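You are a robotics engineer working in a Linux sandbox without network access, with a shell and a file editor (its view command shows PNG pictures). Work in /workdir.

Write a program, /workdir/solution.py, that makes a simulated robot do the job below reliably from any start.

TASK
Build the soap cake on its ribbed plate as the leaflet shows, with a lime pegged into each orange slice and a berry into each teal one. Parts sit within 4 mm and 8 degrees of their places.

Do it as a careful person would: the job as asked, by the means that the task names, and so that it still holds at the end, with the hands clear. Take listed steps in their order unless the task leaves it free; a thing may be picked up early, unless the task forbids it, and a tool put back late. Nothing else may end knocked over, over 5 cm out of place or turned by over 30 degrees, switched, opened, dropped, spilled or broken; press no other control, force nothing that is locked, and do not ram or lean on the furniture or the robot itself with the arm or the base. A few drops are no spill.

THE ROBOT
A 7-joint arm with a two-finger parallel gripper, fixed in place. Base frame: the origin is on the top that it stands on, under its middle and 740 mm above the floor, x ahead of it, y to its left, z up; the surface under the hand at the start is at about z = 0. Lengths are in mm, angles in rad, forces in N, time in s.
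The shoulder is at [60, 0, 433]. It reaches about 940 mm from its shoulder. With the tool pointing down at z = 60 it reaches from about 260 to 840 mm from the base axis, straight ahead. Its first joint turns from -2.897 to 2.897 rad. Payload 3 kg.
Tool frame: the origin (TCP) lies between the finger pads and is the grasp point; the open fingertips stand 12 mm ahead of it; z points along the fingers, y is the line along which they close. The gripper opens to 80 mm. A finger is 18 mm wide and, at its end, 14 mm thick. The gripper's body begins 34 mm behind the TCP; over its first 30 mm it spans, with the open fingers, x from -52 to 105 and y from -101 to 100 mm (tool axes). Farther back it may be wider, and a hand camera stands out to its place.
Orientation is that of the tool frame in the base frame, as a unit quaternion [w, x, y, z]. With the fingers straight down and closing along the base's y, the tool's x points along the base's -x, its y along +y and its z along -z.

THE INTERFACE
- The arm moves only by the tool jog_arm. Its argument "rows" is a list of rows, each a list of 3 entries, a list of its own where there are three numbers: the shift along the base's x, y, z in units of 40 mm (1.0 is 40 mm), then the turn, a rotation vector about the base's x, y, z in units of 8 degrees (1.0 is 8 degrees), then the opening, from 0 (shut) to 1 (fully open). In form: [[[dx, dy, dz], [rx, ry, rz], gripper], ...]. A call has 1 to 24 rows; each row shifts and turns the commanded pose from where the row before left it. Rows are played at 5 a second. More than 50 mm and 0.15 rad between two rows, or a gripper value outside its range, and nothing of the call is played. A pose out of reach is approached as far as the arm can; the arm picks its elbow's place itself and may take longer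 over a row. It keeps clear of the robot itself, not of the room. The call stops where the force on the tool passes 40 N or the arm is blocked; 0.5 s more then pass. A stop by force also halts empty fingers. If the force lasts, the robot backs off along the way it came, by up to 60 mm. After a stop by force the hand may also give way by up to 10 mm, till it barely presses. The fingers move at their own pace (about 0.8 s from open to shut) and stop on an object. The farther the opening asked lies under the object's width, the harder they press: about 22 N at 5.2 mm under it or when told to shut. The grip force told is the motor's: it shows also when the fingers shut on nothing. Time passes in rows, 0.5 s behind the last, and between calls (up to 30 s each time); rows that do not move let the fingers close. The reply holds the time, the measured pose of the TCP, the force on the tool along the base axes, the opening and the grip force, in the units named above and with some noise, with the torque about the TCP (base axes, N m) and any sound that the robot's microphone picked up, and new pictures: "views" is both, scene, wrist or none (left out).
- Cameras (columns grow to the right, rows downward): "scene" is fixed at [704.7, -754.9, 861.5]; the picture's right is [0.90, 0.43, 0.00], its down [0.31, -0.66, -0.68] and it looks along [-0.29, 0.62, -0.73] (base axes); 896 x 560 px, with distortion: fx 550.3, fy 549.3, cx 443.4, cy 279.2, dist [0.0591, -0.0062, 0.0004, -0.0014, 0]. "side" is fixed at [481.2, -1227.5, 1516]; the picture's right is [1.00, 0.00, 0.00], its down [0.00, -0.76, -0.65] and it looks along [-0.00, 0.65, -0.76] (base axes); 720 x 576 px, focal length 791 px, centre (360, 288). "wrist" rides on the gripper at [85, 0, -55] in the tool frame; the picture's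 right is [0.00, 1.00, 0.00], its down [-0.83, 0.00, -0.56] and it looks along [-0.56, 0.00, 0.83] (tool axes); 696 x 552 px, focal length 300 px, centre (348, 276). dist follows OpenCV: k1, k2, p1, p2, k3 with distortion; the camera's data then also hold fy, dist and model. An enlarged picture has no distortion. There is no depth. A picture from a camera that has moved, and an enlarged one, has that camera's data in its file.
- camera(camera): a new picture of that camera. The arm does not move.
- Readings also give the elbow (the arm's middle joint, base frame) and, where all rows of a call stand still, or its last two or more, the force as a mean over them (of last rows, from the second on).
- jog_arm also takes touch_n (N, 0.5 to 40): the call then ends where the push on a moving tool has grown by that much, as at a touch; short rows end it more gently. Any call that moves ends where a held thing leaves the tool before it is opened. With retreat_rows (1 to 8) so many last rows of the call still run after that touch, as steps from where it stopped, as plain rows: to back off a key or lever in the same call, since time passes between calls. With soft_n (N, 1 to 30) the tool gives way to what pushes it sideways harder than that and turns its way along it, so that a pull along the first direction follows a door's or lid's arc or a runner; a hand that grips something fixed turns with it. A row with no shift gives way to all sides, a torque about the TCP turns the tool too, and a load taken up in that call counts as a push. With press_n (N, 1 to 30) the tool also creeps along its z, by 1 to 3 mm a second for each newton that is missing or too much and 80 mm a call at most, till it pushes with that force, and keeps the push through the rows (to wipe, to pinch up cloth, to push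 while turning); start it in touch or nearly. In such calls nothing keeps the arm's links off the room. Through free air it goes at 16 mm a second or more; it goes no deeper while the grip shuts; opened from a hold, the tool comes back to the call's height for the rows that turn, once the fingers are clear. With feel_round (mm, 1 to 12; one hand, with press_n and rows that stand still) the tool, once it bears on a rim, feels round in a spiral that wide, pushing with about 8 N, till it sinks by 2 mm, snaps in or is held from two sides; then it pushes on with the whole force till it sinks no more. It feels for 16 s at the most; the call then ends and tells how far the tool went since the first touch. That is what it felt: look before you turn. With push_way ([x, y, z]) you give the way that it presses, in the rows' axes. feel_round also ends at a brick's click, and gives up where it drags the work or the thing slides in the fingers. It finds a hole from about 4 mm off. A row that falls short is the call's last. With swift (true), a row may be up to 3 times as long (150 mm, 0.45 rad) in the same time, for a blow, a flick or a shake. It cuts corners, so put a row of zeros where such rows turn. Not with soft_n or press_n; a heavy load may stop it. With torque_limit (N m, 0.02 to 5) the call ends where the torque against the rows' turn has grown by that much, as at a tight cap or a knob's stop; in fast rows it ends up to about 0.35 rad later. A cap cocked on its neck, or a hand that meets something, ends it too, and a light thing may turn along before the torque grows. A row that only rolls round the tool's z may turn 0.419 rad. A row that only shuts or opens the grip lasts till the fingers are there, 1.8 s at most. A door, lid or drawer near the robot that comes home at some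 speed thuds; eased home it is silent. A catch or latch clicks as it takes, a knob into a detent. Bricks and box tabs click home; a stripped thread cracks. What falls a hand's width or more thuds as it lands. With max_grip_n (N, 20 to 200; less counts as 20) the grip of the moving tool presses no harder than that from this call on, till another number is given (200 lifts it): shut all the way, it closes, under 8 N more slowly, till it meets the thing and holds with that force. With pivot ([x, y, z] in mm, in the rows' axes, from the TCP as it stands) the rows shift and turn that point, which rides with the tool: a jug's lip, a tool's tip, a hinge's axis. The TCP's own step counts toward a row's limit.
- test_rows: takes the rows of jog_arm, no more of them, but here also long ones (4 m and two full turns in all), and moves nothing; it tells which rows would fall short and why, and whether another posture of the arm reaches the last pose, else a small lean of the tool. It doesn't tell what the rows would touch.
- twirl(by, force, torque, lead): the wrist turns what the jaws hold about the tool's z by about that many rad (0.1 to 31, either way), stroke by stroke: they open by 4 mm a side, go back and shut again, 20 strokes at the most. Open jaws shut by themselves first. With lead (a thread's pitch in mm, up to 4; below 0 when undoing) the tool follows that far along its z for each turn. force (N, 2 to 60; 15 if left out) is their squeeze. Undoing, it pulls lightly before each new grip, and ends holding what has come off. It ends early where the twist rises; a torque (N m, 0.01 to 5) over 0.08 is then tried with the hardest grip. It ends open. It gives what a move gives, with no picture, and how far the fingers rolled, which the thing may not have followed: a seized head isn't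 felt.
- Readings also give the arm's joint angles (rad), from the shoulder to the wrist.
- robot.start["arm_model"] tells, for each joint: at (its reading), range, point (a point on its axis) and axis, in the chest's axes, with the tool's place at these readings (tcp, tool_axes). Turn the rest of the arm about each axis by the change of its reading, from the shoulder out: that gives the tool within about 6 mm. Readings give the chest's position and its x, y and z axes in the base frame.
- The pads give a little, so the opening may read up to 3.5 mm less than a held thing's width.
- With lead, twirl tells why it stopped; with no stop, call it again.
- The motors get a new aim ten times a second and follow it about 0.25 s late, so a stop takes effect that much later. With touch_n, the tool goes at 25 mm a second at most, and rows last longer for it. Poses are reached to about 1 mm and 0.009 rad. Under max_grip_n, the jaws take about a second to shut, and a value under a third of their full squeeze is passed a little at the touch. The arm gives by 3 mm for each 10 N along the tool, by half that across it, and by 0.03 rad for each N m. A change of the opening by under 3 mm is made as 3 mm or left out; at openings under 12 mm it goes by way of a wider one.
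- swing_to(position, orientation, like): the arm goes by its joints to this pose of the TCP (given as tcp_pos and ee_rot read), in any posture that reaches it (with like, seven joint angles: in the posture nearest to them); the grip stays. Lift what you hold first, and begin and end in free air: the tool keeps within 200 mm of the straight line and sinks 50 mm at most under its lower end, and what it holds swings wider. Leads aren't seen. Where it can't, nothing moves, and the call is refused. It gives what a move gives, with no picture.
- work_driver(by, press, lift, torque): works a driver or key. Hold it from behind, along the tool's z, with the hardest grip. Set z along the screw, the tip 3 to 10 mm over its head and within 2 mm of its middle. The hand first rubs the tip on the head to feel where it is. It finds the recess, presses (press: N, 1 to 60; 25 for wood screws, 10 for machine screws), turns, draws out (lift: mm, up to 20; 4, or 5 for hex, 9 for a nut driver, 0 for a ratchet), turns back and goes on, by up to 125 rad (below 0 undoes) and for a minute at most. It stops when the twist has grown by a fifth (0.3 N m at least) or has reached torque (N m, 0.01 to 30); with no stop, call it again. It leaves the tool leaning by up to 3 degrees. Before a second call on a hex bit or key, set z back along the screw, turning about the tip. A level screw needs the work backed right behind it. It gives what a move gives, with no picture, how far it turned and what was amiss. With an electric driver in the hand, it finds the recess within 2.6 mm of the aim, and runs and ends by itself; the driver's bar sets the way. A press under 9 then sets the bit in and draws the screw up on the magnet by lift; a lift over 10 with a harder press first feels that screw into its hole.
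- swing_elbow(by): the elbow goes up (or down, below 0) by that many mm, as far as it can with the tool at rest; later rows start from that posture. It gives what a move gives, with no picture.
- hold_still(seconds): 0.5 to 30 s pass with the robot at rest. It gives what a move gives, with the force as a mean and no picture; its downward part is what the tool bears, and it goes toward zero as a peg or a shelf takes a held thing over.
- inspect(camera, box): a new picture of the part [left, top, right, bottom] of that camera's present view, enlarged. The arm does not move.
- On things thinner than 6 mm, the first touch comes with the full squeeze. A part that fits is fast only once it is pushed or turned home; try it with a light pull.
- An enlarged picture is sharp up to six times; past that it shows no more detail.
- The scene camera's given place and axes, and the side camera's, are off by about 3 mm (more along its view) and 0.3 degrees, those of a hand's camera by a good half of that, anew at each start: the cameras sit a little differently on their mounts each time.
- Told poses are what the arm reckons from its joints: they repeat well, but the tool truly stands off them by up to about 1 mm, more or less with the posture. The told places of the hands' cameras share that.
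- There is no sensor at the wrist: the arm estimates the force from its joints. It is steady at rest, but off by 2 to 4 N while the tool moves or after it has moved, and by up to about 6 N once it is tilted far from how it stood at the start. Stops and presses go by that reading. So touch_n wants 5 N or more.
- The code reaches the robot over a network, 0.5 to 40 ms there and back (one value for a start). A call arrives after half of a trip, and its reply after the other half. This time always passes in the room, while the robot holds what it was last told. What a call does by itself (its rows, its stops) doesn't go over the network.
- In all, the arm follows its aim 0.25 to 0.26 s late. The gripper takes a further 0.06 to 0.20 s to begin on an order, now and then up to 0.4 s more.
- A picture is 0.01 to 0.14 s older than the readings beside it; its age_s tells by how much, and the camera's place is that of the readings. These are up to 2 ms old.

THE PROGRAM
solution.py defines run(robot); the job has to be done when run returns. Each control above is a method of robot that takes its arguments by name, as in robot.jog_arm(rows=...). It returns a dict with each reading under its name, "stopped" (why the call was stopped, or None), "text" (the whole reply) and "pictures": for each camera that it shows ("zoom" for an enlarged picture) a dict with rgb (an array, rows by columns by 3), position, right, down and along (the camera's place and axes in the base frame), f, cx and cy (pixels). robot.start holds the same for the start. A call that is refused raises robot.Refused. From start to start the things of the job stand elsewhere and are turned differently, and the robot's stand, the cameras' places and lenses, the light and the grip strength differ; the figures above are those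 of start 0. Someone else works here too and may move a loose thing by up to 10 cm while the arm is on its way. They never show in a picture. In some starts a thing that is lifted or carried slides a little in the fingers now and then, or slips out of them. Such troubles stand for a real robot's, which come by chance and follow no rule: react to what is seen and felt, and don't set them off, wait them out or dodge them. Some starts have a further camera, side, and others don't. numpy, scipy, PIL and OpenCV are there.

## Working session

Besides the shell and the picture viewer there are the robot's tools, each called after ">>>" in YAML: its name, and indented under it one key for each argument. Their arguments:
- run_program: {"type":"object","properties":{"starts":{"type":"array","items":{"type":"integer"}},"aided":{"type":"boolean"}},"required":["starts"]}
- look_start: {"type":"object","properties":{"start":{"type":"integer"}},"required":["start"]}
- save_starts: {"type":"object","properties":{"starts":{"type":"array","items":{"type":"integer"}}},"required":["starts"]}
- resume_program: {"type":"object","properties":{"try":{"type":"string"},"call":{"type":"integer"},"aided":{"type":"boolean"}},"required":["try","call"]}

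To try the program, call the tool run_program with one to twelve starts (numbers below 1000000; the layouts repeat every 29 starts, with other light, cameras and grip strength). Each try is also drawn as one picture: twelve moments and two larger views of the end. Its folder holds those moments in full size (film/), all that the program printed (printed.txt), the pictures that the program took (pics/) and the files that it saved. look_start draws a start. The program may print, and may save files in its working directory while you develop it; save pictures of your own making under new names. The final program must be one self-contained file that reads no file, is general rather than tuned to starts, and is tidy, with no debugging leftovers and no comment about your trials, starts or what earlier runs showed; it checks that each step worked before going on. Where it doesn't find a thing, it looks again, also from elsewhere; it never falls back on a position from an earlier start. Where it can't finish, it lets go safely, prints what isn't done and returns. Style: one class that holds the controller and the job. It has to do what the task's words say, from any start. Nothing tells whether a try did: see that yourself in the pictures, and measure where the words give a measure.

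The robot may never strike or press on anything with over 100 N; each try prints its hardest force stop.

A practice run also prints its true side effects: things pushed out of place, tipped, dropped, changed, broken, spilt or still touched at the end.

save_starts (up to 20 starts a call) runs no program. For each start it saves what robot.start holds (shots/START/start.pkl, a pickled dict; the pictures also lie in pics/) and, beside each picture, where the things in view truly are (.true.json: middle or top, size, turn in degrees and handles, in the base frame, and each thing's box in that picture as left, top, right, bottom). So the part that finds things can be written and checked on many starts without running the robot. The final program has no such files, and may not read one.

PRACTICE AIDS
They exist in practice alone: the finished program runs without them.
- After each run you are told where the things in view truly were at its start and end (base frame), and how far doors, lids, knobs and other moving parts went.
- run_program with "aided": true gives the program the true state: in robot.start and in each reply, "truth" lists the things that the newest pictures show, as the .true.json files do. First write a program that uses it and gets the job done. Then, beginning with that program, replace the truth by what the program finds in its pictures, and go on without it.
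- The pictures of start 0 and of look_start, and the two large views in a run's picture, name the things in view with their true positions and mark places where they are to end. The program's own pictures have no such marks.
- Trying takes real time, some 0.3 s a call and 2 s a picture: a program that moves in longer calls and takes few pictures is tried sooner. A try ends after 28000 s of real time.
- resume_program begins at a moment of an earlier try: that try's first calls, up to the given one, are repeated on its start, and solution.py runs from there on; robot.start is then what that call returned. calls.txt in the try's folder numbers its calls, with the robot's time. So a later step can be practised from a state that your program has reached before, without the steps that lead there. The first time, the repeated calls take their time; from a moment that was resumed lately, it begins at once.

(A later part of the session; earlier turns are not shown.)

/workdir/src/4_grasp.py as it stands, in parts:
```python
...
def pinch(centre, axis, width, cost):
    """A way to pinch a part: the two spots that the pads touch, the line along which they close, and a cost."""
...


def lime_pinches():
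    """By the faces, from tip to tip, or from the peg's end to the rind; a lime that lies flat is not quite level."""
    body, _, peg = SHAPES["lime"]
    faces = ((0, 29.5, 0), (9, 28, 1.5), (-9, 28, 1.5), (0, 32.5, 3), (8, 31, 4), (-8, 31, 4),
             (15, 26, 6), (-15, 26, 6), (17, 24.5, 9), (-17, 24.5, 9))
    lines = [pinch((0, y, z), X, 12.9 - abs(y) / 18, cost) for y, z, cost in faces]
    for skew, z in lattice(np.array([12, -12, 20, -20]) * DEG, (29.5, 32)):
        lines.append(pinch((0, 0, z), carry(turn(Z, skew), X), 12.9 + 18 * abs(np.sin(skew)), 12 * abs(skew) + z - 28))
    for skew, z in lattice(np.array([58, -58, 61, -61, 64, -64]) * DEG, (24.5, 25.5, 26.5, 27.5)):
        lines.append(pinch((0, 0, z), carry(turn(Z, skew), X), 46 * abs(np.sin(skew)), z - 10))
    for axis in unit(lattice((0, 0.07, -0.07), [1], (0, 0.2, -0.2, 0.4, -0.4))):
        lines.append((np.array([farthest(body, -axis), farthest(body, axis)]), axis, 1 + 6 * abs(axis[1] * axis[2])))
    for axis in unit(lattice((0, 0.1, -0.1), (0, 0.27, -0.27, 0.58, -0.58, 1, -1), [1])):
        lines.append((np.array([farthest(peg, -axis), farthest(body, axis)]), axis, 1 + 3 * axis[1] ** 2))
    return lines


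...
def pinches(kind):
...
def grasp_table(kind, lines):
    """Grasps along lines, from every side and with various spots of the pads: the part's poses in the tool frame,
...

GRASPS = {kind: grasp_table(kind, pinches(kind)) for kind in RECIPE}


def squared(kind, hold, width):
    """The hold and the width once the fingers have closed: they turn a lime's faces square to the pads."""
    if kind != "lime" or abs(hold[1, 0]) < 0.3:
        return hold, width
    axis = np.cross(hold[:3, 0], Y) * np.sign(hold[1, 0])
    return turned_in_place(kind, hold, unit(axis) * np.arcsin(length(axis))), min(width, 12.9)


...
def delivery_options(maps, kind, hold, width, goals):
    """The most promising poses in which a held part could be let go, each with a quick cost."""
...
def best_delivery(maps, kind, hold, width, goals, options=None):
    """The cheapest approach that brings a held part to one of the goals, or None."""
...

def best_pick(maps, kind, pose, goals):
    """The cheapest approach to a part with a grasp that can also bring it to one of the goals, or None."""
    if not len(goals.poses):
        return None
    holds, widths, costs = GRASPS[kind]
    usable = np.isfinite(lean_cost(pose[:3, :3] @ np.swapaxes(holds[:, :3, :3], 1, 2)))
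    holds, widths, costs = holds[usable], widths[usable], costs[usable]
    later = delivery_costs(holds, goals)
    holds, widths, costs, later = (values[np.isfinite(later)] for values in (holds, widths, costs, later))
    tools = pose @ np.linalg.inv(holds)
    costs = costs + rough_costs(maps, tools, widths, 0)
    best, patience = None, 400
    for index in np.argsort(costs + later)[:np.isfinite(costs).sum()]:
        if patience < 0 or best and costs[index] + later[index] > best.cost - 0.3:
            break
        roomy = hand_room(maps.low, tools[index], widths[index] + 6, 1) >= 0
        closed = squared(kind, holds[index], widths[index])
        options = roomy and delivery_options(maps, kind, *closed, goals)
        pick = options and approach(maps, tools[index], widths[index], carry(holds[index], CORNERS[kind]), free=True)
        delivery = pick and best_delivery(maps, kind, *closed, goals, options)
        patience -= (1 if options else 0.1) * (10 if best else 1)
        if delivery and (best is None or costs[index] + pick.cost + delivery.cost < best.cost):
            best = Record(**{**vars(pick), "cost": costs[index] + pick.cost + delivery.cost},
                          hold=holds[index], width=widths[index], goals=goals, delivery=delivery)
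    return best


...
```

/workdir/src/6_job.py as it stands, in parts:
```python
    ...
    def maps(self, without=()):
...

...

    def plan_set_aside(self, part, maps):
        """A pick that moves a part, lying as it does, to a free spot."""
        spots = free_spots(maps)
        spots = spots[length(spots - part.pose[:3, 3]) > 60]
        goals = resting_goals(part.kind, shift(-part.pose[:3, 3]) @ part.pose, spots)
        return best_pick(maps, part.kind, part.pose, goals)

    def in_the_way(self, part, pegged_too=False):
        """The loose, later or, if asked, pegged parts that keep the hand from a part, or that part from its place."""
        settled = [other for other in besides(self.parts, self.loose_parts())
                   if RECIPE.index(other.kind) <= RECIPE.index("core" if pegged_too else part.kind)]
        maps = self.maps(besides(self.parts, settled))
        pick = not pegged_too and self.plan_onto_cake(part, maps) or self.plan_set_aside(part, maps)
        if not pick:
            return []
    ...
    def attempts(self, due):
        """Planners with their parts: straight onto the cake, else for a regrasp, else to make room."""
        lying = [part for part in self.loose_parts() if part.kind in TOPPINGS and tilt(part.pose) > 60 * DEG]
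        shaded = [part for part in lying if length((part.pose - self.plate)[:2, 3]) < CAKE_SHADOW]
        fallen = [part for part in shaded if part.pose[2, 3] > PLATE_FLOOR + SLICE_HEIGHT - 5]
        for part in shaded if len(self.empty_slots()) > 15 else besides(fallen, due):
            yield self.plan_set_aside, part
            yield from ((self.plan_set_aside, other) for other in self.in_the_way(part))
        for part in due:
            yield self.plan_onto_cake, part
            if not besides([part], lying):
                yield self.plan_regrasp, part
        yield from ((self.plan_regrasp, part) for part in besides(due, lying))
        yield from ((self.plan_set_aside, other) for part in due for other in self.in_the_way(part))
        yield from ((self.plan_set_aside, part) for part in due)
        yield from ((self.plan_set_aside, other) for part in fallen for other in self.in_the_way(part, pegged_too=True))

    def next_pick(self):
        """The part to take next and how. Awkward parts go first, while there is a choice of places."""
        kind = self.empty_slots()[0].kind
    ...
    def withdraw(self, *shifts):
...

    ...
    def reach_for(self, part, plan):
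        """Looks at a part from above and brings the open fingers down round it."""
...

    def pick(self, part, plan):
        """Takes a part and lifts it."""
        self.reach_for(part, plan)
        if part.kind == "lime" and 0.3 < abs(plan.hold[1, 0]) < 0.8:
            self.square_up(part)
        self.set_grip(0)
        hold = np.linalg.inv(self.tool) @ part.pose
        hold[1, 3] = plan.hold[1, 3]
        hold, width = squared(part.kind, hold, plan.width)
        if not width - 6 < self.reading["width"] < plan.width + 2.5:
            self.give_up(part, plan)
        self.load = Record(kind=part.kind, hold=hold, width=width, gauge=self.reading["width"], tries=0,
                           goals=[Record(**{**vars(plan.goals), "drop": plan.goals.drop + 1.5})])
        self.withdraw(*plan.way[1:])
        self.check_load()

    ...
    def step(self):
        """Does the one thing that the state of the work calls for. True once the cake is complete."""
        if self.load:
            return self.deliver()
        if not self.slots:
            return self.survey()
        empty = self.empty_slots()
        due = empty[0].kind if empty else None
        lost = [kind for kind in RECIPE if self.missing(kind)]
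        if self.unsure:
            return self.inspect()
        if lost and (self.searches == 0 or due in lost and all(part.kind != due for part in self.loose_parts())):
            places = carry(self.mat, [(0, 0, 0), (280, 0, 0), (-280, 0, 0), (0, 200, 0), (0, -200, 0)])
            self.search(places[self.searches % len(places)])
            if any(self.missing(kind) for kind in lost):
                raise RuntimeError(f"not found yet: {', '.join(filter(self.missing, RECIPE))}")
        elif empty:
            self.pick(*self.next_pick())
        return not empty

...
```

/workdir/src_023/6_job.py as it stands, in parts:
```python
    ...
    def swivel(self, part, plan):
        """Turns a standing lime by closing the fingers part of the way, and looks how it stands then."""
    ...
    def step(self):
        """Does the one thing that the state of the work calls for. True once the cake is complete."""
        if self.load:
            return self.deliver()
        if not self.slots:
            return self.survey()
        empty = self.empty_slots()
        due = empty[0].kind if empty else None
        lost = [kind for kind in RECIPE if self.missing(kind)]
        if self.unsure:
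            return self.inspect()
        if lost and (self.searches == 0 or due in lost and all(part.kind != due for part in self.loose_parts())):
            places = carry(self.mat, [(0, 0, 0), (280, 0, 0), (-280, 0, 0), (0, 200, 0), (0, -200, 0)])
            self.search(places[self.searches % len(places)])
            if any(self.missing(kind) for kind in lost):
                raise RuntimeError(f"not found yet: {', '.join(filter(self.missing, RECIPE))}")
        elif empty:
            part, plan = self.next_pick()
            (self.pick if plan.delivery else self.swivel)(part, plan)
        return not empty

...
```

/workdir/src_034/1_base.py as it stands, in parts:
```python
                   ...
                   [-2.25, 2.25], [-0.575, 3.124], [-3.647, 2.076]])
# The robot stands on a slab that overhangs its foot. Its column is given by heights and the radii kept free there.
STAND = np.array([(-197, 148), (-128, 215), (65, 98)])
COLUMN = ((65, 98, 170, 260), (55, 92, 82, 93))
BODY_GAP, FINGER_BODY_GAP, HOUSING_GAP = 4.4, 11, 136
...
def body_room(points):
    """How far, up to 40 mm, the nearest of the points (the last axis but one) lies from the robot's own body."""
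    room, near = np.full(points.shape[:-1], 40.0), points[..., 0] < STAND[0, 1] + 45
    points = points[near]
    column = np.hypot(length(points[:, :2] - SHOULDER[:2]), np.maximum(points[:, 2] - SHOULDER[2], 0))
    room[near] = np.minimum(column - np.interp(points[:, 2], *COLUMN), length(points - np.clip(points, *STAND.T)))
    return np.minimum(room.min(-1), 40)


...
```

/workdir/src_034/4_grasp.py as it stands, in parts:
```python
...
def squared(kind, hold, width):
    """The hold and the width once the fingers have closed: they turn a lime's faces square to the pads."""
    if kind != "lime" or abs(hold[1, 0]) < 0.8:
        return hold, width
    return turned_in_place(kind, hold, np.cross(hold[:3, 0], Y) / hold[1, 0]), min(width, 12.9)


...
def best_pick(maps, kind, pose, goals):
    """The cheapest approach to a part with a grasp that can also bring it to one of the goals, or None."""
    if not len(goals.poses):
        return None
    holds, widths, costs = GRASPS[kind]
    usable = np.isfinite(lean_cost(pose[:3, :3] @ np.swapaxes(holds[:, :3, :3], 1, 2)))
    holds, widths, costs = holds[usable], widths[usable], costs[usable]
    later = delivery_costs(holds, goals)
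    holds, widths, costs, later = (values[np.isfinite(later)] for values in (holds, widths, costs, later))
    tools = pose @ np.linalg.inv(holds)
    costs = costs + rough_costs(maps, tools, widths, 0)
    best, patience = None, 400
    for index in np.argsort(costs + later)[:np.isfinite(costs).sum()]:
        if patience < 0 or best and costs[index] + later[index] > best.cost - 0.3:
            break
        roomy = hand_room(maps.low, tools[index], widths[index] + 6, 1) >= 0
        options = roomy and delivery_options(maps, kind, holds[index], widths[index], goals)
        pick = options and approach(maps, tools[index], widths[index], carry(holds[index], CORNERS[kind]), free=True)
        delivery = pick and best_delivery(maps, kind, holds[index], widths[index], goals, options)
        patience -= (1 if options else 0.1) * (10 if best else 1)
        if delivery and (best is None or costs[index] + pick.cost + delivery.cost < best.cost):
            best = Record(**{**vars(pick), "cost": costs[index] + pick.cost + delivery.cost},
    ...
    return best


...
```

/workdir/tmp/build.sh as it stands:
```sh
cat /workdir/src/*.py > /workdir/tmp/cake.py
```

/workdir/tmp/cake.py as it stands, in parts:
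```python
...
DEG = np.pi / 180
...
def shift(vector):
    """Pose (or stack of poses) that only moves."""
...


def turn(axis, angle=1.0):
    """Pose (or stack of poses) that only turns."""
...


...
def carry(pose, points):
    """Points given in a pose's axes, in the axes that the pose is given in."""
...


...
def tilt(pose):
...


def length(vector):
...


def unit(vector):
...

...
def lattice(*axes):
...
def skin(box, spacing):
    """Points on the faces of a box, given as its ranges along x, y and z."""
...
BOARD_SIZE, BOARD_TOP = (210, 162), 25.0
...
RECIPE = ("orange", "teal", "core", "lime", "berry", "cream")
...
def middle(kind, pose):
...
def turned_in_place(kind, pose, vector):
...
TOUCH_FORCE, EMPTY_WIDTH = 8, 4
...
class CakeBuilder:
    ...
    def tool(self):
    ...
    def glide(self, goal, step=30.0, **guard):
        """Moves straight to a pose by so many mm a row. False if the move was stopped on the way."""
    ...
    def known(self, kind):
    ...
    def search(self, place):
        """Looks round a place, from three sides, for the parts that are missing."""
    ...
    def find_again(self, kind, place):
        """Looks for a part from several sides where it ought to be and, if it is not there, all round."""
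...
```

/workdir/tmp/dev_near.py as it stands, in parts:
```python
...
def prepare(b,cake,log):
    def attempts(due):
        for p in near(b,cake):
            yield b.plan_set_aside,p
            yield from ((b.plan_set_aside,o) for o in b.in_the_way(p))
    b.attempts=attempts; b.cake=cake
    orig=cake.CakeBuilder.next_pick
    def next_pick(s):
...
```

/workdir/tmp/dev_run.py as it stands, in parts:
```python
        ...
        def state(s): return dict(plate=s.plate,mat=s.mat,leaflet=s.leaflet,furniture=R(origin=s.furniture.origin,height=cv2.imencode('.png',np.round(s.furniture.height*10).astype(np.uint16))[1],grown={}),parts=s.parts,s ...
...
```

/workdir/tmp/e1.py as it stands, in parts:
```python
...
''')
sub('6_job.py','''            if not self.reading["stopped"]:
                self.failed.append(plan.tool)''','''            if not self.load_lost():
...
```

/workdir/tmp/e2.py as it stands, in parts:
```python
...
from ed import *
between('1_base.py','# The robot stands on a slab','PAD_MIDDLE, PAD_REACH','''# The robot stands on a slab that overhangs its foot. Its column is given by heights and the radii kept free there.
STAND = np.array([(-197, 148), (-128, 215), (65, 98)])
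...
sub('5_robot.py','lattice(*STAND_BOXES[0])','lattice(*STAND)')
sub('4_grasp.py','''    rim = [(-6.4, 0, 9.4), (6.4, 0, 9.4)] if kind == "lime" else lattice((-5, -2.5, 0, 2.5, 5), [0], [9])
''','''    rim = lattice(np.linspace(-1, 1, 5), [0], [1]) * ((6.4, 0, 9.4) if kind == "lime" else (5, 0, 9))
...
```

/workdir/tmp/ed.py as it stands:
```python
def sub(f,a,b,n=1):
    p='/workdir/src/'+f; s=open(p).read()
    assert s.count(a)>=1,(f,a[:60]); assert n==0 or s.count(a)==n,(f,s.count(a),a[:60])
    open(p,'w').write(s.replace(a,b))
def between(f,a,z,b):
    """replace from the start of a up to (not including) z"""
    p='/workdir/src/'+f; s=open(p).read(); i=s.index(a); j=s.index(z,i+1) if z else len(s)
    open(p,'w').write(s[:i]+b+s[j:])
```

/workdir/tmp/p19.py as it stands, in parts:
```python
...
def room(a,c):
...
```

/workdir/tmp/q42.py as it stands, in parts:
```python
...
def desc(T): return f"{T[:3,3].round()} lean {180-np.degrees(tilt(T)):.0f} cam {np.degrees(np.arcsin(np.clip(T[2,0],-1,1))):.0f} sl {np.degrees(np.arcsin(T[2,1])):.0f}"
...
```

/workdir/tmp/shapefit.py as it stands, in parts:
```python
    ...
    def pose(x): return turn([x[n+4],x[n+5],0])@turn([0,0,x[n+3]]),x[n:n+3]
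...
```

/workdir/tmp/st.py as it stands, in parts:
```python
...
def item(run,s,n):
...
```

View /workdir/runs/039_start53/sheet.png

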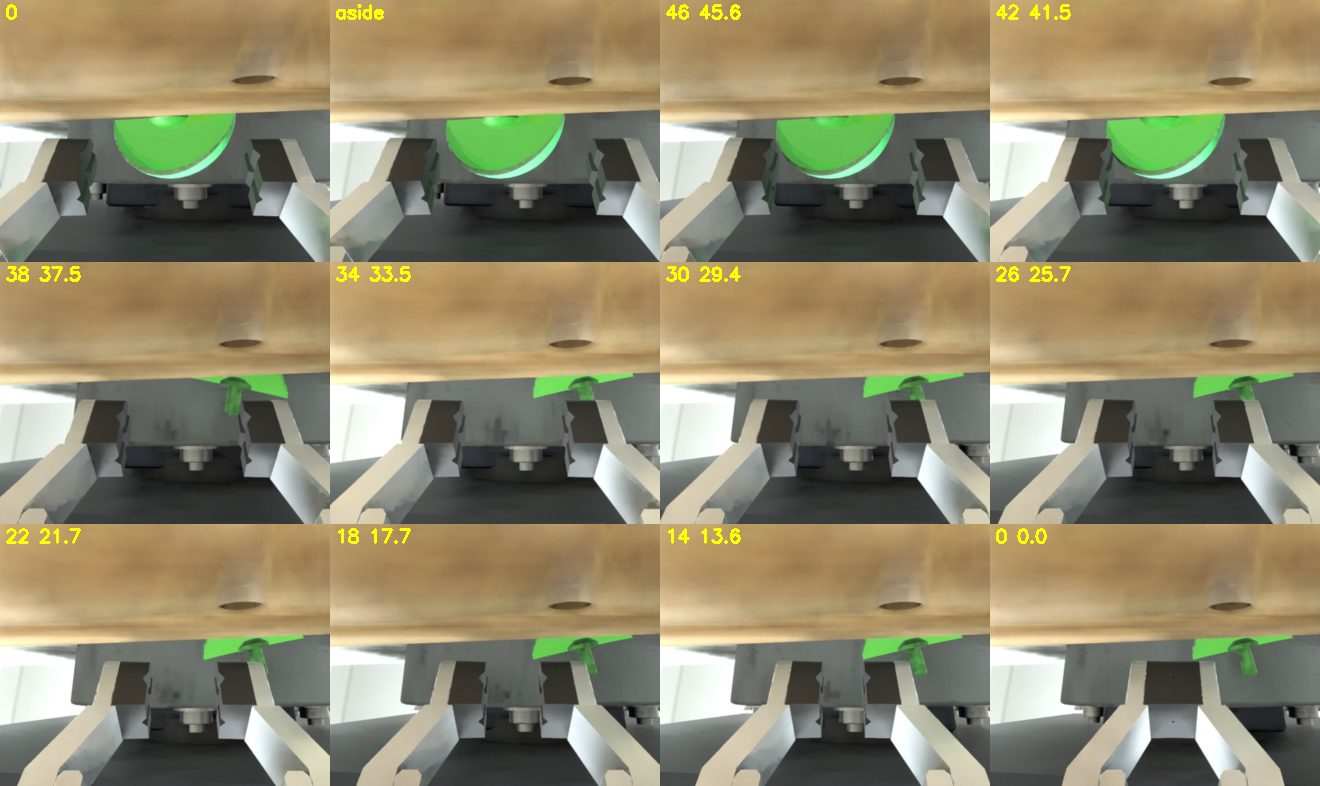

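```bash
cd /workdir; cp src_034/*.py src/; cd tmp; python - <<'E'
from ed import *
sub('4_grasp.py','''np.array([12, -12, 20, -20]) * DEG, (29.5, 32)):
        lines.append(pinch((0, 0, z), carry(turn(Z, skew), X), 12.9 + 18 * abs(np.sin(skew)), 12 * abs(skew) + z - 28))
''','''np.array([12, -12, 20, -20]) * DEG, (29.5, 32)):
        lines.append(pinch((0, 0, z), carry(turn(Z, skew), X), 12.9 + 18 * abs(np.sin(skew)), 12 * abs(skew) + z - 28))
    for skew in (28, -28, 35, -35):
        lines.append(pinch((0, 0, 28.5), carry(turn(Z, skew * DEG), X), 0.8 * abs(skew), 0.4 * abs(skew)))
''')
sub('4_grasp.py','''GRASPS = {kind: grasp_table(kind, pinches(kind)) for kind in RECIPE}
''','''GRASPS = {kind: grasp_table(kind, pinches(kind)) for kind in RECIPE}
# Ways to straddle a lime's rind that are too high to hold it, but low enough to push it.
STRADDLES = grasp_table("lime", [pinch((0, 0, z), carry(turn(Z, skew * DEG), Y), 44, 2 * z)
                                 for skew, z in lattice((15, -15), np.arange(20, 28))])
''')
sub('4_grasp.py','''def best_pick(maps, kind, pose, goals):''','''def best_pick(maps, kind, pose, goals, grasps=None):''')
sub('4_grasp.py','''costs = GRASPS[kind]''','''costs = grasps or GRASPS[kind]''')
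sub('4_grasp.py','''    return turned_in_place(kind, hold, np.cross(hold[:3, 0], Y) / hold[1, 0]), min(width, 12.9)''','''    axis = np.cross(hold[:3, 0], Y) * np.sign(hold[1, 0])
    return turned_in_place(kind, hold, unit(axis) * np.arcsin(length(axis))), min(width, 12.9)''')
sub('4_grasp.py','''        options = roomy and delivery_options(maps, kind, holds[index], widths[index], goals)''','''        closed = squared(kind, holds[index], widths[index])
        options = roomy and delivery_options(maps, kind, *closed, goals)''')
sub('4_grasp.py','''best_delivery(maps, kind, holds[index], widths[index], goals, options)''','''best_delivery(maps, kind, *closed, goals, options)''')
sub('4_grasp.py','''goals=goals, delivery=delivery)''','''goals=goals, delivery=delivery, grasps=grasps)''')
sub('6_job.py','''    def plan_set_aside(self, part, maps):''','''    def plan_set_aside(self, part, maps, grasps=None):''')
sub('6_job.py','''@ part.pose, spots)
        return best_pick(maps, part.kind, part.pose, goals)
''','''@ part.pose, spots)
        return best_pick(maps, part.kind, part.pose, goals, grasps)

    def plan_swivel(self, part, maps):
        """An approach from which a standing lime that no grasp fits can be turned on its peg."""
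        standing = part.kind == "lime" and tilt(part.pose) < 10 * DEG and part.pose[2, 3] < BOARD_TOP + 5
        if standing and not self.plan_set_aside(part, Record(**{**vars(maps), "failed": []})):
            return self.plan_set_aside(part, maps, STRADDLES)
        return None
''')
sub('6_job.py','''pegged_too=True))

''','''pegged_too=True))
        yield from ((self.plan_swivel, part) for part in due)

''')
sub('6_job.py','''    def pick(self, part, plan):
        """Takes a part and lifts it."""
''','''    def swivel(self, lime, plan):
        """Turns a lime on its peg with a slow push at its far tip."""
        self.reach_for(lime, plan)
        start = self.tool
        push = -np.sign(lime.pose[:3, 1] @ start[:3, 2]) * lime.pose[:3, 1] * (self.reading["width"] / 2 - 5)
        self.glide(shift(push) @ start, 1.5, touch_n=TOUCH_FORCE)
        self.glide(shift(-10 * unit(push)) @ self.tool, 3)
        self.withdraw(*plan.way[1:])
        self.find_again("lime", middle("lime", lime.pose))

    def pick(self, part, plan):
        """Takes a part and lifts it."""
''')
sub('6_job.py','''            self.pick(*self.next_pick())
''','''            part, plan = self.next_pick()
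            (self.swivel if plan.grasps is STRADDLES else self.pick)(part, plan)
''')
s=open('dev_near.py').read()
s=s.replace("for o in b.in_the_way(p))\n","for o in b.in_the_way(p))\n            yield b.plan_swivel,p\n")
open('dev_near.py','w').write(s)
E
sh build.sh; python - <<'E'
from q42 import *
b=state('034',198,149); lime=min(b.known('lime'),key=lambda p:p.pose[0,3]); b.failed=[]
for i in range(6):
    t=time.time(); p=b.plan_swivel(lime,b.maps([lime]))
    if not p: break
    print(round(p.cost,1),p.opening,desc(p.tool),carry(p.hold,(0,0,26)),time.time()-t); b.failed.append(p.tool)
b.failed=[]
for h in (30,35,40,45,50):
  for x in (163,165,167):
    lime.pose=shift([x,-11,9.2])@turn(Z,h*DEG); b.failed=[]; out=[]
    for i in range(3):
        p=b.plan_set_aside(lime,b.maps([lime]))
        if not p: break
        out.append(desc(p.tool)[:30]); b.failed.append(p.tool)
    print(h,x,out)
E
```

```text
46.6 49.999999999912006 [170.  -6.  40.] lean 52 cam 52 sl -0 [-1.64  0.    5.75] 2.4238107204437256
50.6 57.999999999912006 [170.  -6.  41.] lean 52 cam 52 sl -0 [-2.43  0.    6.36] 2.4414634704589844
55.7 51.999999999912006 [172.  -6.  42.] lean 35 cam -35 sl 0 [-0.57 -0.    8.58] 2.706603527069092
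59.1 53.999999999912006 [176.  -6.  38.] lean 50 cam 50 sl -0 [3.97 0.   8.76] 2.7748780250549316
59.7 51.999999999912006 [172.  -6.  42.] lean 35 cam -35 sl 0 [-0.57 -0.    8.58] 2.716350555419922
63.9 69.999999999912 [171.  -6.  46.] lean 55 cam 55 sl -0 [-6.4  0.   9.4] 2.664581537246704
30 163 []
30 165 []
30 167 []
35 163 []
35 165 ['[174. -14.  41.] lean 53 cam 5', '[174. -14.  41.] lean 53 cam 5', '[172. -14.  43.] lean 55 cam 5']
35 167 ['[173. -13.  43.] lean 53 cam 5', '[176. -14.  41.] lean 50 cam 5', '[174. -14.  43.] lean 53 cam 5']
40 163 ['[170. -13.  43.] lean 53 cam 5', '[170. -13.  43.] lean 53 cam 5', '[172. -13.  41.] lean 53 cam 5']
40 165 ['[171. -13.  43.] lean 53 cam 5', '[176. -14.  39.] lean 50 cam 5', '[175. -14.  42.] lean 35 cam -']
40 167 ['[172. -12.  41.] lean 53 cam 5', '[176. -13.  39.] lean 50 cam 5', '[177. -14.  42.] lean 35 cam -']
45 163 ['[170. -13.  43.] lean 52 cam 5', '[170. -13.  43.] lean 52 cam 5', '[173. -13.  42.] lean 35 cam -']
45 165 ['[171. -13.  43.] lean 52 cam 5', '[176. -14.  39.] lean 50 cam 5', '[173. -12.  44.] lean 35 cam -']
45 167 ['[172. -12.  41.] lean 52 cam 5', '[176. -14.  39.] lean 50 cam 5', '[174. -12.  43.] lean 35 cam -']
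50 163 ['[174. -15.  42.] lean 52 cam 5', '[172. -14.  44.] lean 55 cam 5', '[173. -13.  42.] lean 35 cam -']
50 165 ['[172. -14.  44.] lean 55 cam 5', '[176. -15.  40.] lean 50 cam 5', '[172. -14.  44.] lean 55 cam 5']
50 167 ['[174. -14.  42.] lean 52 cam 5', '[176. -14.  40.] lean 50 cam 5', '[173. -12.  43.] lean 35 cam -']
```

```bash
cd /workdir; python - <<'E'
import glob,re
for f in sorted(glob.glob('runs/0[23]*/log.txt')):
    s=int(f.split('start')[1].split('/')[0]); run=int(f[5:8])
    if run<27 or s%29==24 and run>34: continue
    L=open(f).read().split('\n')
    for i,l in enumerate(L):
        m=re.search(r'PICK (\w+) \[\s*(\S+)\s+(\S+)\s+(\S+)\s*\].*?w\d+/\d+ (\[.*?\] lean \d+ cam \S+ sl \S+)',l)
        if m and float(m[2])<205 and -130<float(m[3])<130:
            nxt=[x for x in L[i+1:i+7] if 'closed' in x or 'Setback' in x]
            print(run,s,s%29,m[1],m[2],m[3],m[5],nxt[0][7:50] if nxt else '')
E
```

```text
29 146 1 lime 172.6 -66.6 [177. -66.  33.] lean 42 cam 42 sl -0   closed 46.0 23.4
29 146 1 lime 174.8 11.2 [181.  15.  36.] lean 65 cam 65 sl -0   closed 9.9 22.3
29 146 1 berry 199.5 78.2 [204.  85.  17.] lean 31 cam 31 sl -1   closed 20.7 23.8
29 147 2 lime 160.3 -78.2 [167. -81.  31.] lean 43 cam 43 sl -0   closed 0.0 13.9
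29 153 8 lime 192.2 -126.1 [ 199. -122.   43.] lean 45 cam 45 sl -0   closed 11.5 25.2
29 153 8 lime 186.7 10.5 [193.  14.  32.] lean 48 cam 48 sl 0   closed 11.5 24.5
29 157 12 lime 179.3 -36.6 [181. -37.  34.] lean 45 cam 45 sl -0   closed 46.1 21.9
29 159 14 lime 196. -119.8 [ 196. -120.   39.] lean 18 cam 18 sl 0   closed 11.2 22.7
29 161 16 lime 193.7 -39.8 [194. -40.  33.] lean 23 cam -23 sl -0   closed 45.9 20.6
29 162 17 lime 179.1 -117. [ 180. -118.   42.] lean 30 cam 30 sl -0   closed 11.0 20.9
29 166 21 lime 167.9 -37.3 [171. -38.  38.] lean 50 cam 50 sl 0 ### Setback: the arm cannot go straight dow
29 166 21 lime 168.2 -37.6 [186. -41.  30.] lean 43 cam 43 sl 0 ### Setback: the arm cannot go straight dow
29 166 21 lime 168.1 -37.6 [183. -41.  33.] lean 30 cam -30 sl -0   closed 10.8 22.3
29 167 22 berry 198.2 -126.1 [ 199. -128.   40.] lean 15 cam 15 sl -0   closed 17.8 22.5
29 172 27 lime 182.1 -29.3 [190. -25.  27.] lean 23 cam -18 sl 14   closed 30.2 25.1
29 172 27 berry 200.2 45.2 [211.  39.  17.] lean 30 cam 30 sl -0   closed 19.9 24.9
29 173 28 lime 194. 86.8 [193.  87.  23.] lean 23 cam 23 sl -0 ### Setback: the arm cannot go straight dow
29 173 28 lime 195.2 86.4 [195.  87.  24.] lean 15 cam -15 sl -0   closed 46.0 21.0
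31 175 1 lime 172.5 -66.4 [177. -66.  33.] lean 42 cam 42 sl -0   closed 46.1 20.6
31 175 1 lime 174.6 11.3 [185.  17.  30.] lean 55 cam 55 sl -0   closed 10.8 20.4
31 175 1 berry 199.4 78.1 [204.  84.  17.] lean 32 cam 32 sl -1   closed 20.9 22.3
31 182 8 lime 192.4 -124.4 [ 196. -122.   43.] lean 48 cam 48 sl -0   closed 11.5 23.7
31 182 8 lime 186.3 11.4 [193.  15.  30.] lean 47 cam 47 sl 0   closed 11.4 24.0
31 184 10 berry 188.5 -52.6 [194. -56.  36.] lean 37 cam 37 sl 0 ### Setback: the fingers missed the berry p
31 184 10 berry 188.9 -52.8 [191. -54.  37.] lean 22 cam -22 sl -0   closed 0.0 5.6
31 186 12 lime 178.7 -36.8 [181. -37.  33.] lean 45 cam 45 sl -0 ### Setback: the fingers missed the lime pa
31 186 12 lime 178.8 -38.3 [188. -41.  29.] lean 22 cam -22 sl 0   closed 45.8 23.5
31 187 13 lime 179.9 6.7 [187.   6.  33.] lean 45 cam 45 sl -0 ### Setback: the arm cannot go straight dow
31 187 13 lime 180.6 6.2 [192.   5.  33.] lean 22 cam -22 sl -0 ### Setback: the arm cannot go straight dow
31 187 13 lime 180.1 6.1 [182.   6.  39.] lean 33 cam -33 sl -0   closed 10.9 24.2
31 187 13 berry 172.3 -115.9 [ 175. -117.   37.] lean 30 cam 30 sl -0   closed 17.9 24.2
31 188 14 lime 196.5 -121.3 [ 198. -122.   41.] lean 17 cam 17 sl -0   closed 11.0 21.5
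31 190 16 lime 193.6 -39.1 [192. -39.  33.] lean 23 cam -23 sl -0   closed 45.9 23.7
31 191 17 lime 179.7 -117.5 [ 181. -119.   41.] lean 27 cam 27 sl -0   closed 10.9 24.6
31 192 18 lime 156.7 -124.6 [ 158. -127.   33.] lean 35 cam 35 sl -0   closed 46.0 22.8
34 195 21 lime 167.7 -36.7 [182. -40.  33.] lean 45 cam 45 sl -0 ### Setback: the arm cannot go straight dow
34 195 21 lime 168.1 -36.4 [171. -37.  40.] lean 50 cam 50 sl 0 ### Setback: the arm cannot go straight dow
34 195 21 lime 168. -36.5 [183. -40.  33.] lean 30 cam -30 sl -0   closed 10.8 21.9
34 196 22 berry 199.5 -126.7 [ 200. -127.   35.] lean 15 cam 15 sl -0   closed 18.0 21.0
34 200 26 lime 173.5 -11.8 [182.  -8.  30.] lean 50 cam 50 sl 0 ### Setback: the arm cannot go straight dow
34 200 26 lime 173.7 -11.9 [177. -10.  38.] lean 58 cam 58 sl 0   closed 11.3 20.5
34 201 27 lime 182.8 -30. [191. -26.  26.] lean 23 cam -18 sl 14 
34 201 27 lime 181.7 -30.6 [189. -26.  26.] lean 23 cam -17 sl 14 
34 201 27 lime 182.1 -30.8 [195. -28.  24.] lean 24 cam -19 sl 14 ### Setback: the fingers missed the lime pa
34 201 27 lime 182.5 -30.5 [196. -28.  23.] lean 17 cam -11 sl 13 ### Setback: the fingers missed the lime pa
34 201 27 lime 182.1 -30.2 [184. -25.  26.] lean 29 cam -20 sl 19   closed 30.7 23.7
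34 201 27 berry 200.8 44.5 [211.  38.  16.] lean 30 cam 30 sl -0   closed 19.8 22.8
34 202 28 lime 195.1 86.2 [196.  86.  24.] lean 23 cam 23 sl 0   closed 46.0 22.2
34 204 1 lime 172.3 -66.1 [176. -66.  32.] lean 43 cam 43 sl 0   closed 45.9 24.6
34 204 1 lime 174.4 12.1 [182.  16.  31.] lean 63 cam 63 sl 0 ### Setback: the fingers missed the lime pa
34 204 1 lime 174.3 12.4 [183.  17.  29.] lean 60 cam 60 sl -0 ### Setback: the fingers missed the lime pa
34 204 1 lime 174.4 12.5 [181.  16.  36.] lean 65 cam 65 sl 0   closed 10.9 24.9
34 204 1 berry 198.8 78.6 [206.  86.  17.] lean 30 cam 30 sl -1   closed 20.5 24.8
```

```bash
cd /workdir/tmp; cat > q46.py <<'E'
from q42 import *
import re
cam=carry(shift(CAMERA_BOXES[0][0]) @ turn(Y, CAMERA_BOXES[0][1]), skin(np.outer(CAMERA_BOXES[0][2], (-1, 1)), 13))
out=[]
for f in sorted(glob.glob('../runs/0[23]*/log.txt')):
    s=int(f.split('start')[1].split('/')[0]); run=f[8:11]
    if int(run)<27: continue
    L=open(f).read().split('\n')
    for i,l in enumerate(L):
        m=re.search(r'PICK (\w+) \[\s*(\S+)\s+(\S+)\s+(\S+)\s*\].*?w\d+/\d+ \[(.*?)\] lean \d+ cam (\S+)',l)
        if m and float(m[2])<215 and -130<float(m[3])<130 and 'fit reach_for' in L[i+1] and float(m[6])>0:
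            d=item(run,s,int(re.search(r'#(\d+)',L[i+1])[1])); T=d.views[0].tool.copy(); T[:3,3]=np.array(m[5].split(),float)+middle(d.kind,d.after)-middle(d.kind,d.before)
            P=carry(T,cam); r=length(P[:,:2]-SHOULDER[:2]); k=r.argmin(); sh=re.search(r'short by (\S+)',L[i+2])
            out.append((round(r[k],1),P[k].round(),run,s,s%29,sh[1] if sh else 'ok'))
for o in sorted(out,key=lambda o:o[0]):
    if o[0]<108: print(*o)
E
python q46.py
```

```text
89.0 [148. -14. 147.] 035 111 24 16.0
89.2 [148. -15. 147.] 036 198 24 11.0
89.6 [148. -15. 149.] 035 82 24 12.0
89.7 [148. -14. 147.] 036 111 24 14.0
89.7 [148. -16. 147.] 036 82 24 10.0
89.8 [149. -14. 144.] 035 53 24 21.0
89.8 [148. -16. 143.] 036 82 24 18.0
90.1 [149. -15. 148.] 035 198 24 15.0
90.1 [149. -16. 143.] 036 198 24 8.0
90.3 [149. -15. 148.] 036 24 24 15.0
90.6 [149. -16. 142.] 036 24 24 19.0
90.7 [149. -15. 148.] 035 53 24 14.0
90.7 [150. -14. 148.] 036 53 24 14.0
91.0 [149. -19. 145.] 034 195 21 16.0
91.3 [150. -15. 149.] 035 111 24 12.0
91.5 [150. -14. 148.] 035 53 24 11.0
91.6 [150. -16. 147.] 036 111 24 11.0
91.7 [150. -15. 149.] 035 24 24 12.0
91.8 [150. -20. 143.] 029 166 21 14.0
92.0 [151. -15. 144.] 035 111 24 14.0
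92.5 [152.  -4. 135.] 031 187 13 31.0
93.2 [149. -27. 135.] 031 186 12 ok
93.3 [151. -21. 131.] 029 166 21 20.0
93.4 [149. -27. 136.] 029 157 12 ok
93.9 [152. -20. 135.] 034 195 21 19.0
94.5 [154.  -7. 135.] 034 200 26 29.0
94.5 [137. -55. 133.] 034 204 1 ok
94.6 [137. -54. 132.] 029 147 2 ok
94.7 [138. -54. 135.] 029 147 2 9.0
95.1 [138. -54. 134.] 029 146 1 ok
95.5 [138. -55. 134.] 031 175 1 ok
95.5 [154. -16. 151.] 035 53 24 6.0
97.1 [148. -41. 133.] 031 184 10 ok
101.0 [136. -67. 130.] 034 196 22 ok
101.1 [137.  65. 132.] 034 200 26 21.0
101.1 [149.  48. 130.] 034 201 27 ok
101.9 [162.  -2. 145.] 034 200 26 ok
102.1 [150.  49. 131.] 029 172 27 ok
102.1 [161.  12. 134.] 031 182 8 ok
102.5 [131. -74. 153.] 031 191 17 ok
102.6 [162.  11. 136.] 029 153 8 ok
102.8 [118.  85. 128.] 029 173 28 27.0
104.2 [149. -54. 134.] 029 167 22 ok
105.7 [116. -90. 137.] 029 159 14 ok
105.8 [122. -86. 151.] 031 187 13 ok
106.0 [133. -77. 156.] 029 162 17 ok
107.2 [118. -90. 139.] 031 188 14 ok
```

```bash
cd /workdir/tmp; python - <<'E'
from ed import *
sub('1_base.py','''# The robot stands on a slab that overhangs its foot. Its column is given by heights and the radii kept free there.
STAND = np.array([(-197, 148), (-128, 215), (65, 98)])
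''','''# The slab that the robot stands on and the boss on its front are boxes; its column is given by heights and radii.
STAND, BOSS = np.array([(-197, 148), (-128, 215), (65, 98)]), np.array([(60, 155), (-19, 19), (120, 160)])
''')
sub('1_base.py','''    room[near] = np.minimum(column - np.interp(points[:, 2], *COLUMN), length(points - np.clip(points, *STAND.T)))
''','''    boxes = [length(points - np.clip(points, *box.T)) for box in (STAND, BOSS)]
    room[near] = np.min([column - np.interp(points[:, 2], *COLUMN), *boxes], 0)
''')
E
sh build.sh; python - <<'E'
from q42 import *
b=state('034',198,149); lime=min(b.known('lime'),key=lambda p:p.pose[0,3]); b.failed=[]
for i in range(3):
    t=time.time(); p=b.plan_swivel(lime,b.maps([lime]))
    if not p: break
    print(round(p.cost,1),p.opening,desc(p.tool),carry(p.hold,(0,0,26)),time.time()-t); b.failed.append(p.tool)
E
cat > ../solution.py <<'E'
import sys; sys.path.insert(0,'/workdir/tmp')
from dev_near import run
E
```

```text
55.5 51.999999999912006 [172.  -6.  42.] lean 35 cam -35 sl 0 [-0.57 -0.    8.58] 3.107818841934204
59.5 51.999999999912006 [172.  -6.  42.] lean 35 cam -35 sl 0 [-0.57 -0.    8.58] 3.1751930713653564
59.9 53.999999999912006 [171.  -6.  47.] lean 57 cam 57 sl -0 [-7.24 -0.    9.94] 2.9828813076019287
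```

>>> run_program:
  starts: [24,53,82,111]

```text
start 24: the program ran to its end; ended at 306 s after 259 calls; force stops 0; side effects: none; picture: runs/040_start24/film.png
truly, at the start (base frame, mm): lemongrass soap slice middle [205.0, 355.0, 29.0], turned 180.0 degrees; pegged soap lime middle [166.0, -6.0, 25.0], turned 15.0 degrees; mint soap slice middle [175.0, 437.0, 29.0], turned 2.0 degrees; soap berry middle [177.0, -97.0, 26.0], turned 36.0 degrees; lemongrass soap slice middle [468.0, 531.0, 29.0], turned 2.0 degrees; pegged soap lime middle [257.0, -144.0, 25.0], turned -158.0 degrees; mint soap slice middle [172.0, 592.0, 29.0], turned -35.0 degrees; soap berry middle [442.0, 287.0, 26.0], turned 174.0 degrees; lemongrass soap slice middle [312.0, 488.0, 29.0], turned -6.0 degrees; pegged soap lime middle [391.0, 65.0, 25.0], turned 73.0 degrees; mint soap slice middle [432.0, 402.0, 29.0], turned -72.0 degrees; soap berry middle [456.0, -46.0, 26.0], turned -88.0 degrees; lemongrass soap slice middle [285.0, 347.0, 29.0], turned 57.0 degrees; pegged soap lime middle [423.0, 222.0, 25.0], turned -179.0 degrees; mint soap slice middle [316.0, 631.0, 24.0], turned -7.0 degrees; soap berry middle [443.0, -2.0, 26.0], turned 151.0 degrees
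truly, at the end (base frame, mm): lemongrass soap slice middle [206.0, 355.0, 29.0], turned -180.0 degrees; pegged soap lime middle [349.0, -184.0, 25.0], turned 33.0 degrees; mint soap slice middle [175.0, 437.0, 29.0], turned 2.0 degrees; soap berry middle [177.0, -97.0, 26.0], turned 36.0 degrees; lemongrass soap slice middle [468.0, 531.0, 29.0], turned 2.0 degrees; pegged soap lime middle [257.0, -144.0, 25.0], turned -158.0 degrees; mint soap slice middle [172.0, 592.0, 29.0], turned -35.0 degrees; soap berry middle [442.0, 287.0, 26.0], turned 174.0 degrees; lemongrass soap slice middle [312.0, 488.0, 29.0], turned -6.0 degrees; pegged soap lime middle [391.0, 65.0, 25.0], turned 73.0 degrees; mint soap slice middle [432.0, 402.0, 29.0], turned -72.0 degrees; soap berry middle [456.0, -46.0, 26.0], turned -88.0 degrees; lemongrass soap slice middle [285.0, 347.0, 29.0], turned 57.0 degrees; pegged soap lime middle [423.0, 222.0, 25.0], turned -179.0 degrees; mint soap slice middle [316.0, 631.0, 24.0], turned -7.0 degrees; soap berry middle [443.0, -2.0, 26.0], turned 151.0 degrees
389MB 216s 1 setbacks; CUT

start 53: the program ran to its end; ended at 258 s after 225 calls; force stops 0; side effects: none; picture: runs/040_start53/film.png
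truly, at the start (base frame, mm): lemongrass soap slice middle [205.0, 355.0, 29.0], turned -180.0 degrees; pegged soap lime middle [166.0, -6.0, 25.0], turned 15.0 degrees; mint soap slice middle [174.0, 437.0, 29.0], turned 2.0 degrees; soap berry middle [177.0, -97.0, 26.0], turned 36.0 degrees; lemongrass soap slice middle [467.0, 531.0, 29.0], turned 2.0 degrees; pegged soap lime middle [257.0, -144.0, 25.0], turned -158.0 degrees; mint soap slice middle [172.0, 592.0, 29.0], turned -35.0 degrees; soap berry middle [442.0, 287.0, 26.0], turned 174.0 degrees; lemongrass soap slice middle [311.0, 488.0, 29.0], turned -6.0 degrees; pegged soap lime middle [391.0, 65.0, 25.0], turned 73.0 degrees; mint soap slice middle [432.0, 403.0, 29.0], turned -72.0 degrees; soap berry middle [456.0, -46.0, 26.0], turned -88.0 degrees; lemongrass soap slice middle [285.0, 347.0, 29.0], turned 57.0 degrees; pegged soap lime middle [423.0, 222.0, 25.0], turned -179.0 degrees; mint soap slice middle [316.0, 632.0, 24.0], turned -7.0 degrees; soap berry middle [443.0, -2.0, 26.0], turned 151.0 degrees
truly, at the end (base frame, mm): lemongrass soap slice middle [205.0, 355.0, 29.0], turned -180.0 degrees; pegged soap lime middle [166.0, -15.0, 25.0], turned 32.0 degrees; mint soap slice middle [174.0, 437.0, 29.0], turned 2.0 degrees; soap berry middle [177.0, -97.0, 26.0], turned 36.0 degrees; lemongrass soap slice middle [467.0, 531.0, 29.0], turned 2.0 degrees; pegged soap lime middle [257.0, -144.0, 25.0], turned -158.0 degrees; mint soap slice middle [172.0, 592.0, 29.0], turned -35.0 degrees; soap berry middle [442.0, 287.0, 26.0], turned 174.0 degrees; lemongrass soap slice middle [311.0, 488.0, 29.0], turned -6.0 degrees; pegged soap lime middle [391.0, 65.0, 25.0], turned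 73.0 degrees; mint soap slice middle [432.0, 403.0, 29.0], turned -72.0 degrees; soap berry middle [456.0, -46.0, 26.0], turned -88.0 degrees; lemongrass soap slice middle [285.0, 347.0, 29.0], turned 57.0 degrees; pegged soap lime middle [423.0, 222.0, 25.0], turned -179.0 degrees; mint soap slice middle [316.0, 632.0, 24.0], turned -7.0 degrees; soap berry middle [443.0, -2.0, 26.0], turned 151.0 degrees
368MB 202s 4 setbacks; CUT

start 82: the program ran to its end; ended at 295 s after 260 calls; force stops 0; side effects: none; picture: runs/040_start82/film.png
truly, at the start (base frame, mm): lemongrass soap slice middle [205.0, 355.0, 29.0], turned 180.0 degrees; pegged soap lime middle [166.0, -6.0, 25.0], turned 15.0 degrees; mint soap slice middle [175.0, 437.0, 29.0], turned 2.0 degrees; soap berry middle [177.0, -97.0, 26.0], turned 36.0 degrees; lemongrass soap slice middle [468.0, 531.0, 29.0], turned 2.0 degrees; pegged soap lime middle [257.0, -144.0, 25.0], turned -158.0 degrees; mint soap slice middle [172.0, 592.0, 29.0], turned -35.0 degrees; soap berry middle [442.0, 287.0, 26.0], turned 174.0 degrees; lemongrass soap slice middle [312.0, 488.0, 29.0], turned -6.0 degrees; pegged soap lime middle [391.0, 65.0, 25.0], turned 73.0 degrees; mint soap slice middle [432.0, 402.0, 29.0], turned -72.0 degrees; soap berry middle [456.0, -46.0, 26.0], turned -88.0 degrees; lemongrass soap slice middle [285.0, 347.0, 29.0], turned 57.0 degrees; pegged soap lime middle [423.0, 222.0, 25.0], turned -179.0 degrees; mint soap slice middle [316.0, 631.0, 24.0], turned -7.0 degrees; soap berry middle [443.0, -2.0, 26.0], turned 151.0 degrees
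truly, at the end (base frame, mm): lemongrass soap slice middle [206.0, 355.0, 29.0], turned -180.0 degrees; pegged soap lime middle [349.0, -185.0, 25.0], turned 34.0 degrees; mint soap slice middle [175.0, 437.0, 29.0], turned 2.0 degrees; soap berry middle [177.0, -97.0, 26.0], turned 36.0 degrees; lemongrass soap slice middle [468.0, 531.0, 29.0], turned 2.0 degrees; pegged soap lime middle [257.0, -144.0, 25.0], turned -158.0 degrees; mint soap slice middle [172.0, 592.0, 29.0], turned -35.0 degrees; soap berry middle [442.0, 287.0, 26.0], turned 174.0 degrees; lemongrass soap slice middle [312.0, 488.0, 29.0], turned -6.0 degrees; pegged soap lime middle [391.0, 65.0, 25.0], turned 73.0 degrees; mint soap slice middle [432.0, 402.0, 29.0], turned -72.0 degrees; soap berry middle [456.0, -46.0, 26.0], turned -88.0 degrees; lemongrass soap slice middle [285.0, 347.0, 29.0], turned 57.0 degrees; pegged soap lime middle [423.0, 222.0, 25.0], turned -179.0 degrees; mint soap slice middle [316.0, 631.0, 24.0], turned -7.0 degrees; soap berry middle [443.0, -2.0, 26.0], turned 151.0 degrees
403MB 206s 1 setbacks; CUT

start 111: the program ran to its end; ended at 282 s after 243 calls; force stops 0; side effects: none; picture: runs/040_start111/film.png
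truly, at the start (base frame, mm): lemongrass soap slice middle [205.0, 355.0, 29.0], turned -180.0 degrees; pegged soap lime middle [166.0, -6.0, 25.0], turned 15.0 degrees; mint soap slice middle [174.0, 437.0, 29.0], turned 2.0 degrees; soap berry middle [177.0, -97.0, 26.0], turned 36.0 degrees; lemongrass soap slice middle [467.0, 531.0, 29.0], turned 2.0 degrees; pegged soap lime middle [257.0, -144.0, 25.0], turned -158.0 degrees; mint soap slice middle [172.0, 592.0, 29.0], turned -35.0 degrees; soap berry middle [442.0, 287.0, 26.0], turned 174.0 degrees; lemongrass soap slice middle [311.0, 488.0, 29.0], turned -6.0 degrees; pegged soap lime middle [391.0, 65.0, 25.0], turned 73.0 degrees; mint soap slice middle [432.0, 403.0, 29.0], turned -72.0 degrees; soap berry middle [456.0, -46.0, 26.0], turned -88.0 degrees; lemongrass soap slice middle [285.0, 347.0, 29.0], turned 57.0 degrees; pegged soap lime middle [423.0, 222.0, 25.0], turned -179.0 degrees; mint soap slice middle [316.0, 632.0, 24.0], turned -7.0 degrees; soap berry middle [443.0, -2.0, 26.0], turned 151.0 degrees
truly, at the end (base frame, mm): lemongrass soap slice middle [205.0, 355.0, 29.0], turned -180.0 degrees; pegged soap lime middle [167.0, -19.0, 25.0], turned 32.0 degrees; mint soap slice middle [174.0, 437.0, 29.0], turned 2.0 degrees; soap berry middle [177.0, -97.0, 26.0], turned 36.0 degrees; lemongrass soap slice middle [467.0, 531.0, 29.0], turned 2.0 degrees; pegged soap lime middle [257.0, -144.0, 25.0], turned -158.0 degrees; mint soap slice middle [172.0, 592.0, 29.0], turned -35.0 degrees; soap berry middle [442.0, 287.0, 26.0], turned 174.0 degrees; lemongrass soap slice middle [311.0, 488.0, 29.0], turned -6.0 degrees; pegged soap lime middle [391.0, 65.0, 25.0], turned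 73.0 degrees; mint soap slice middle [432.0, 403.0, 29.0], turned -72.0 degrees; soap berry middle [456.0, -46.0, 26.0], turned -88.0 degrees; lemongrass soap slice middle [285.0, 347.0, 29.0], turned 57.0 degrees; pegged soap lime middle [423.0, 222.0, 25.0], turned -179.0 degrees; mint soap slice middle [316.0, 632.0, 24.0], turned -7.0 degrees; soap berry middle [443.0, -2.0, 26.0], turned 151.0 degrees
390MB 211s 4 setbacks; CUT
```

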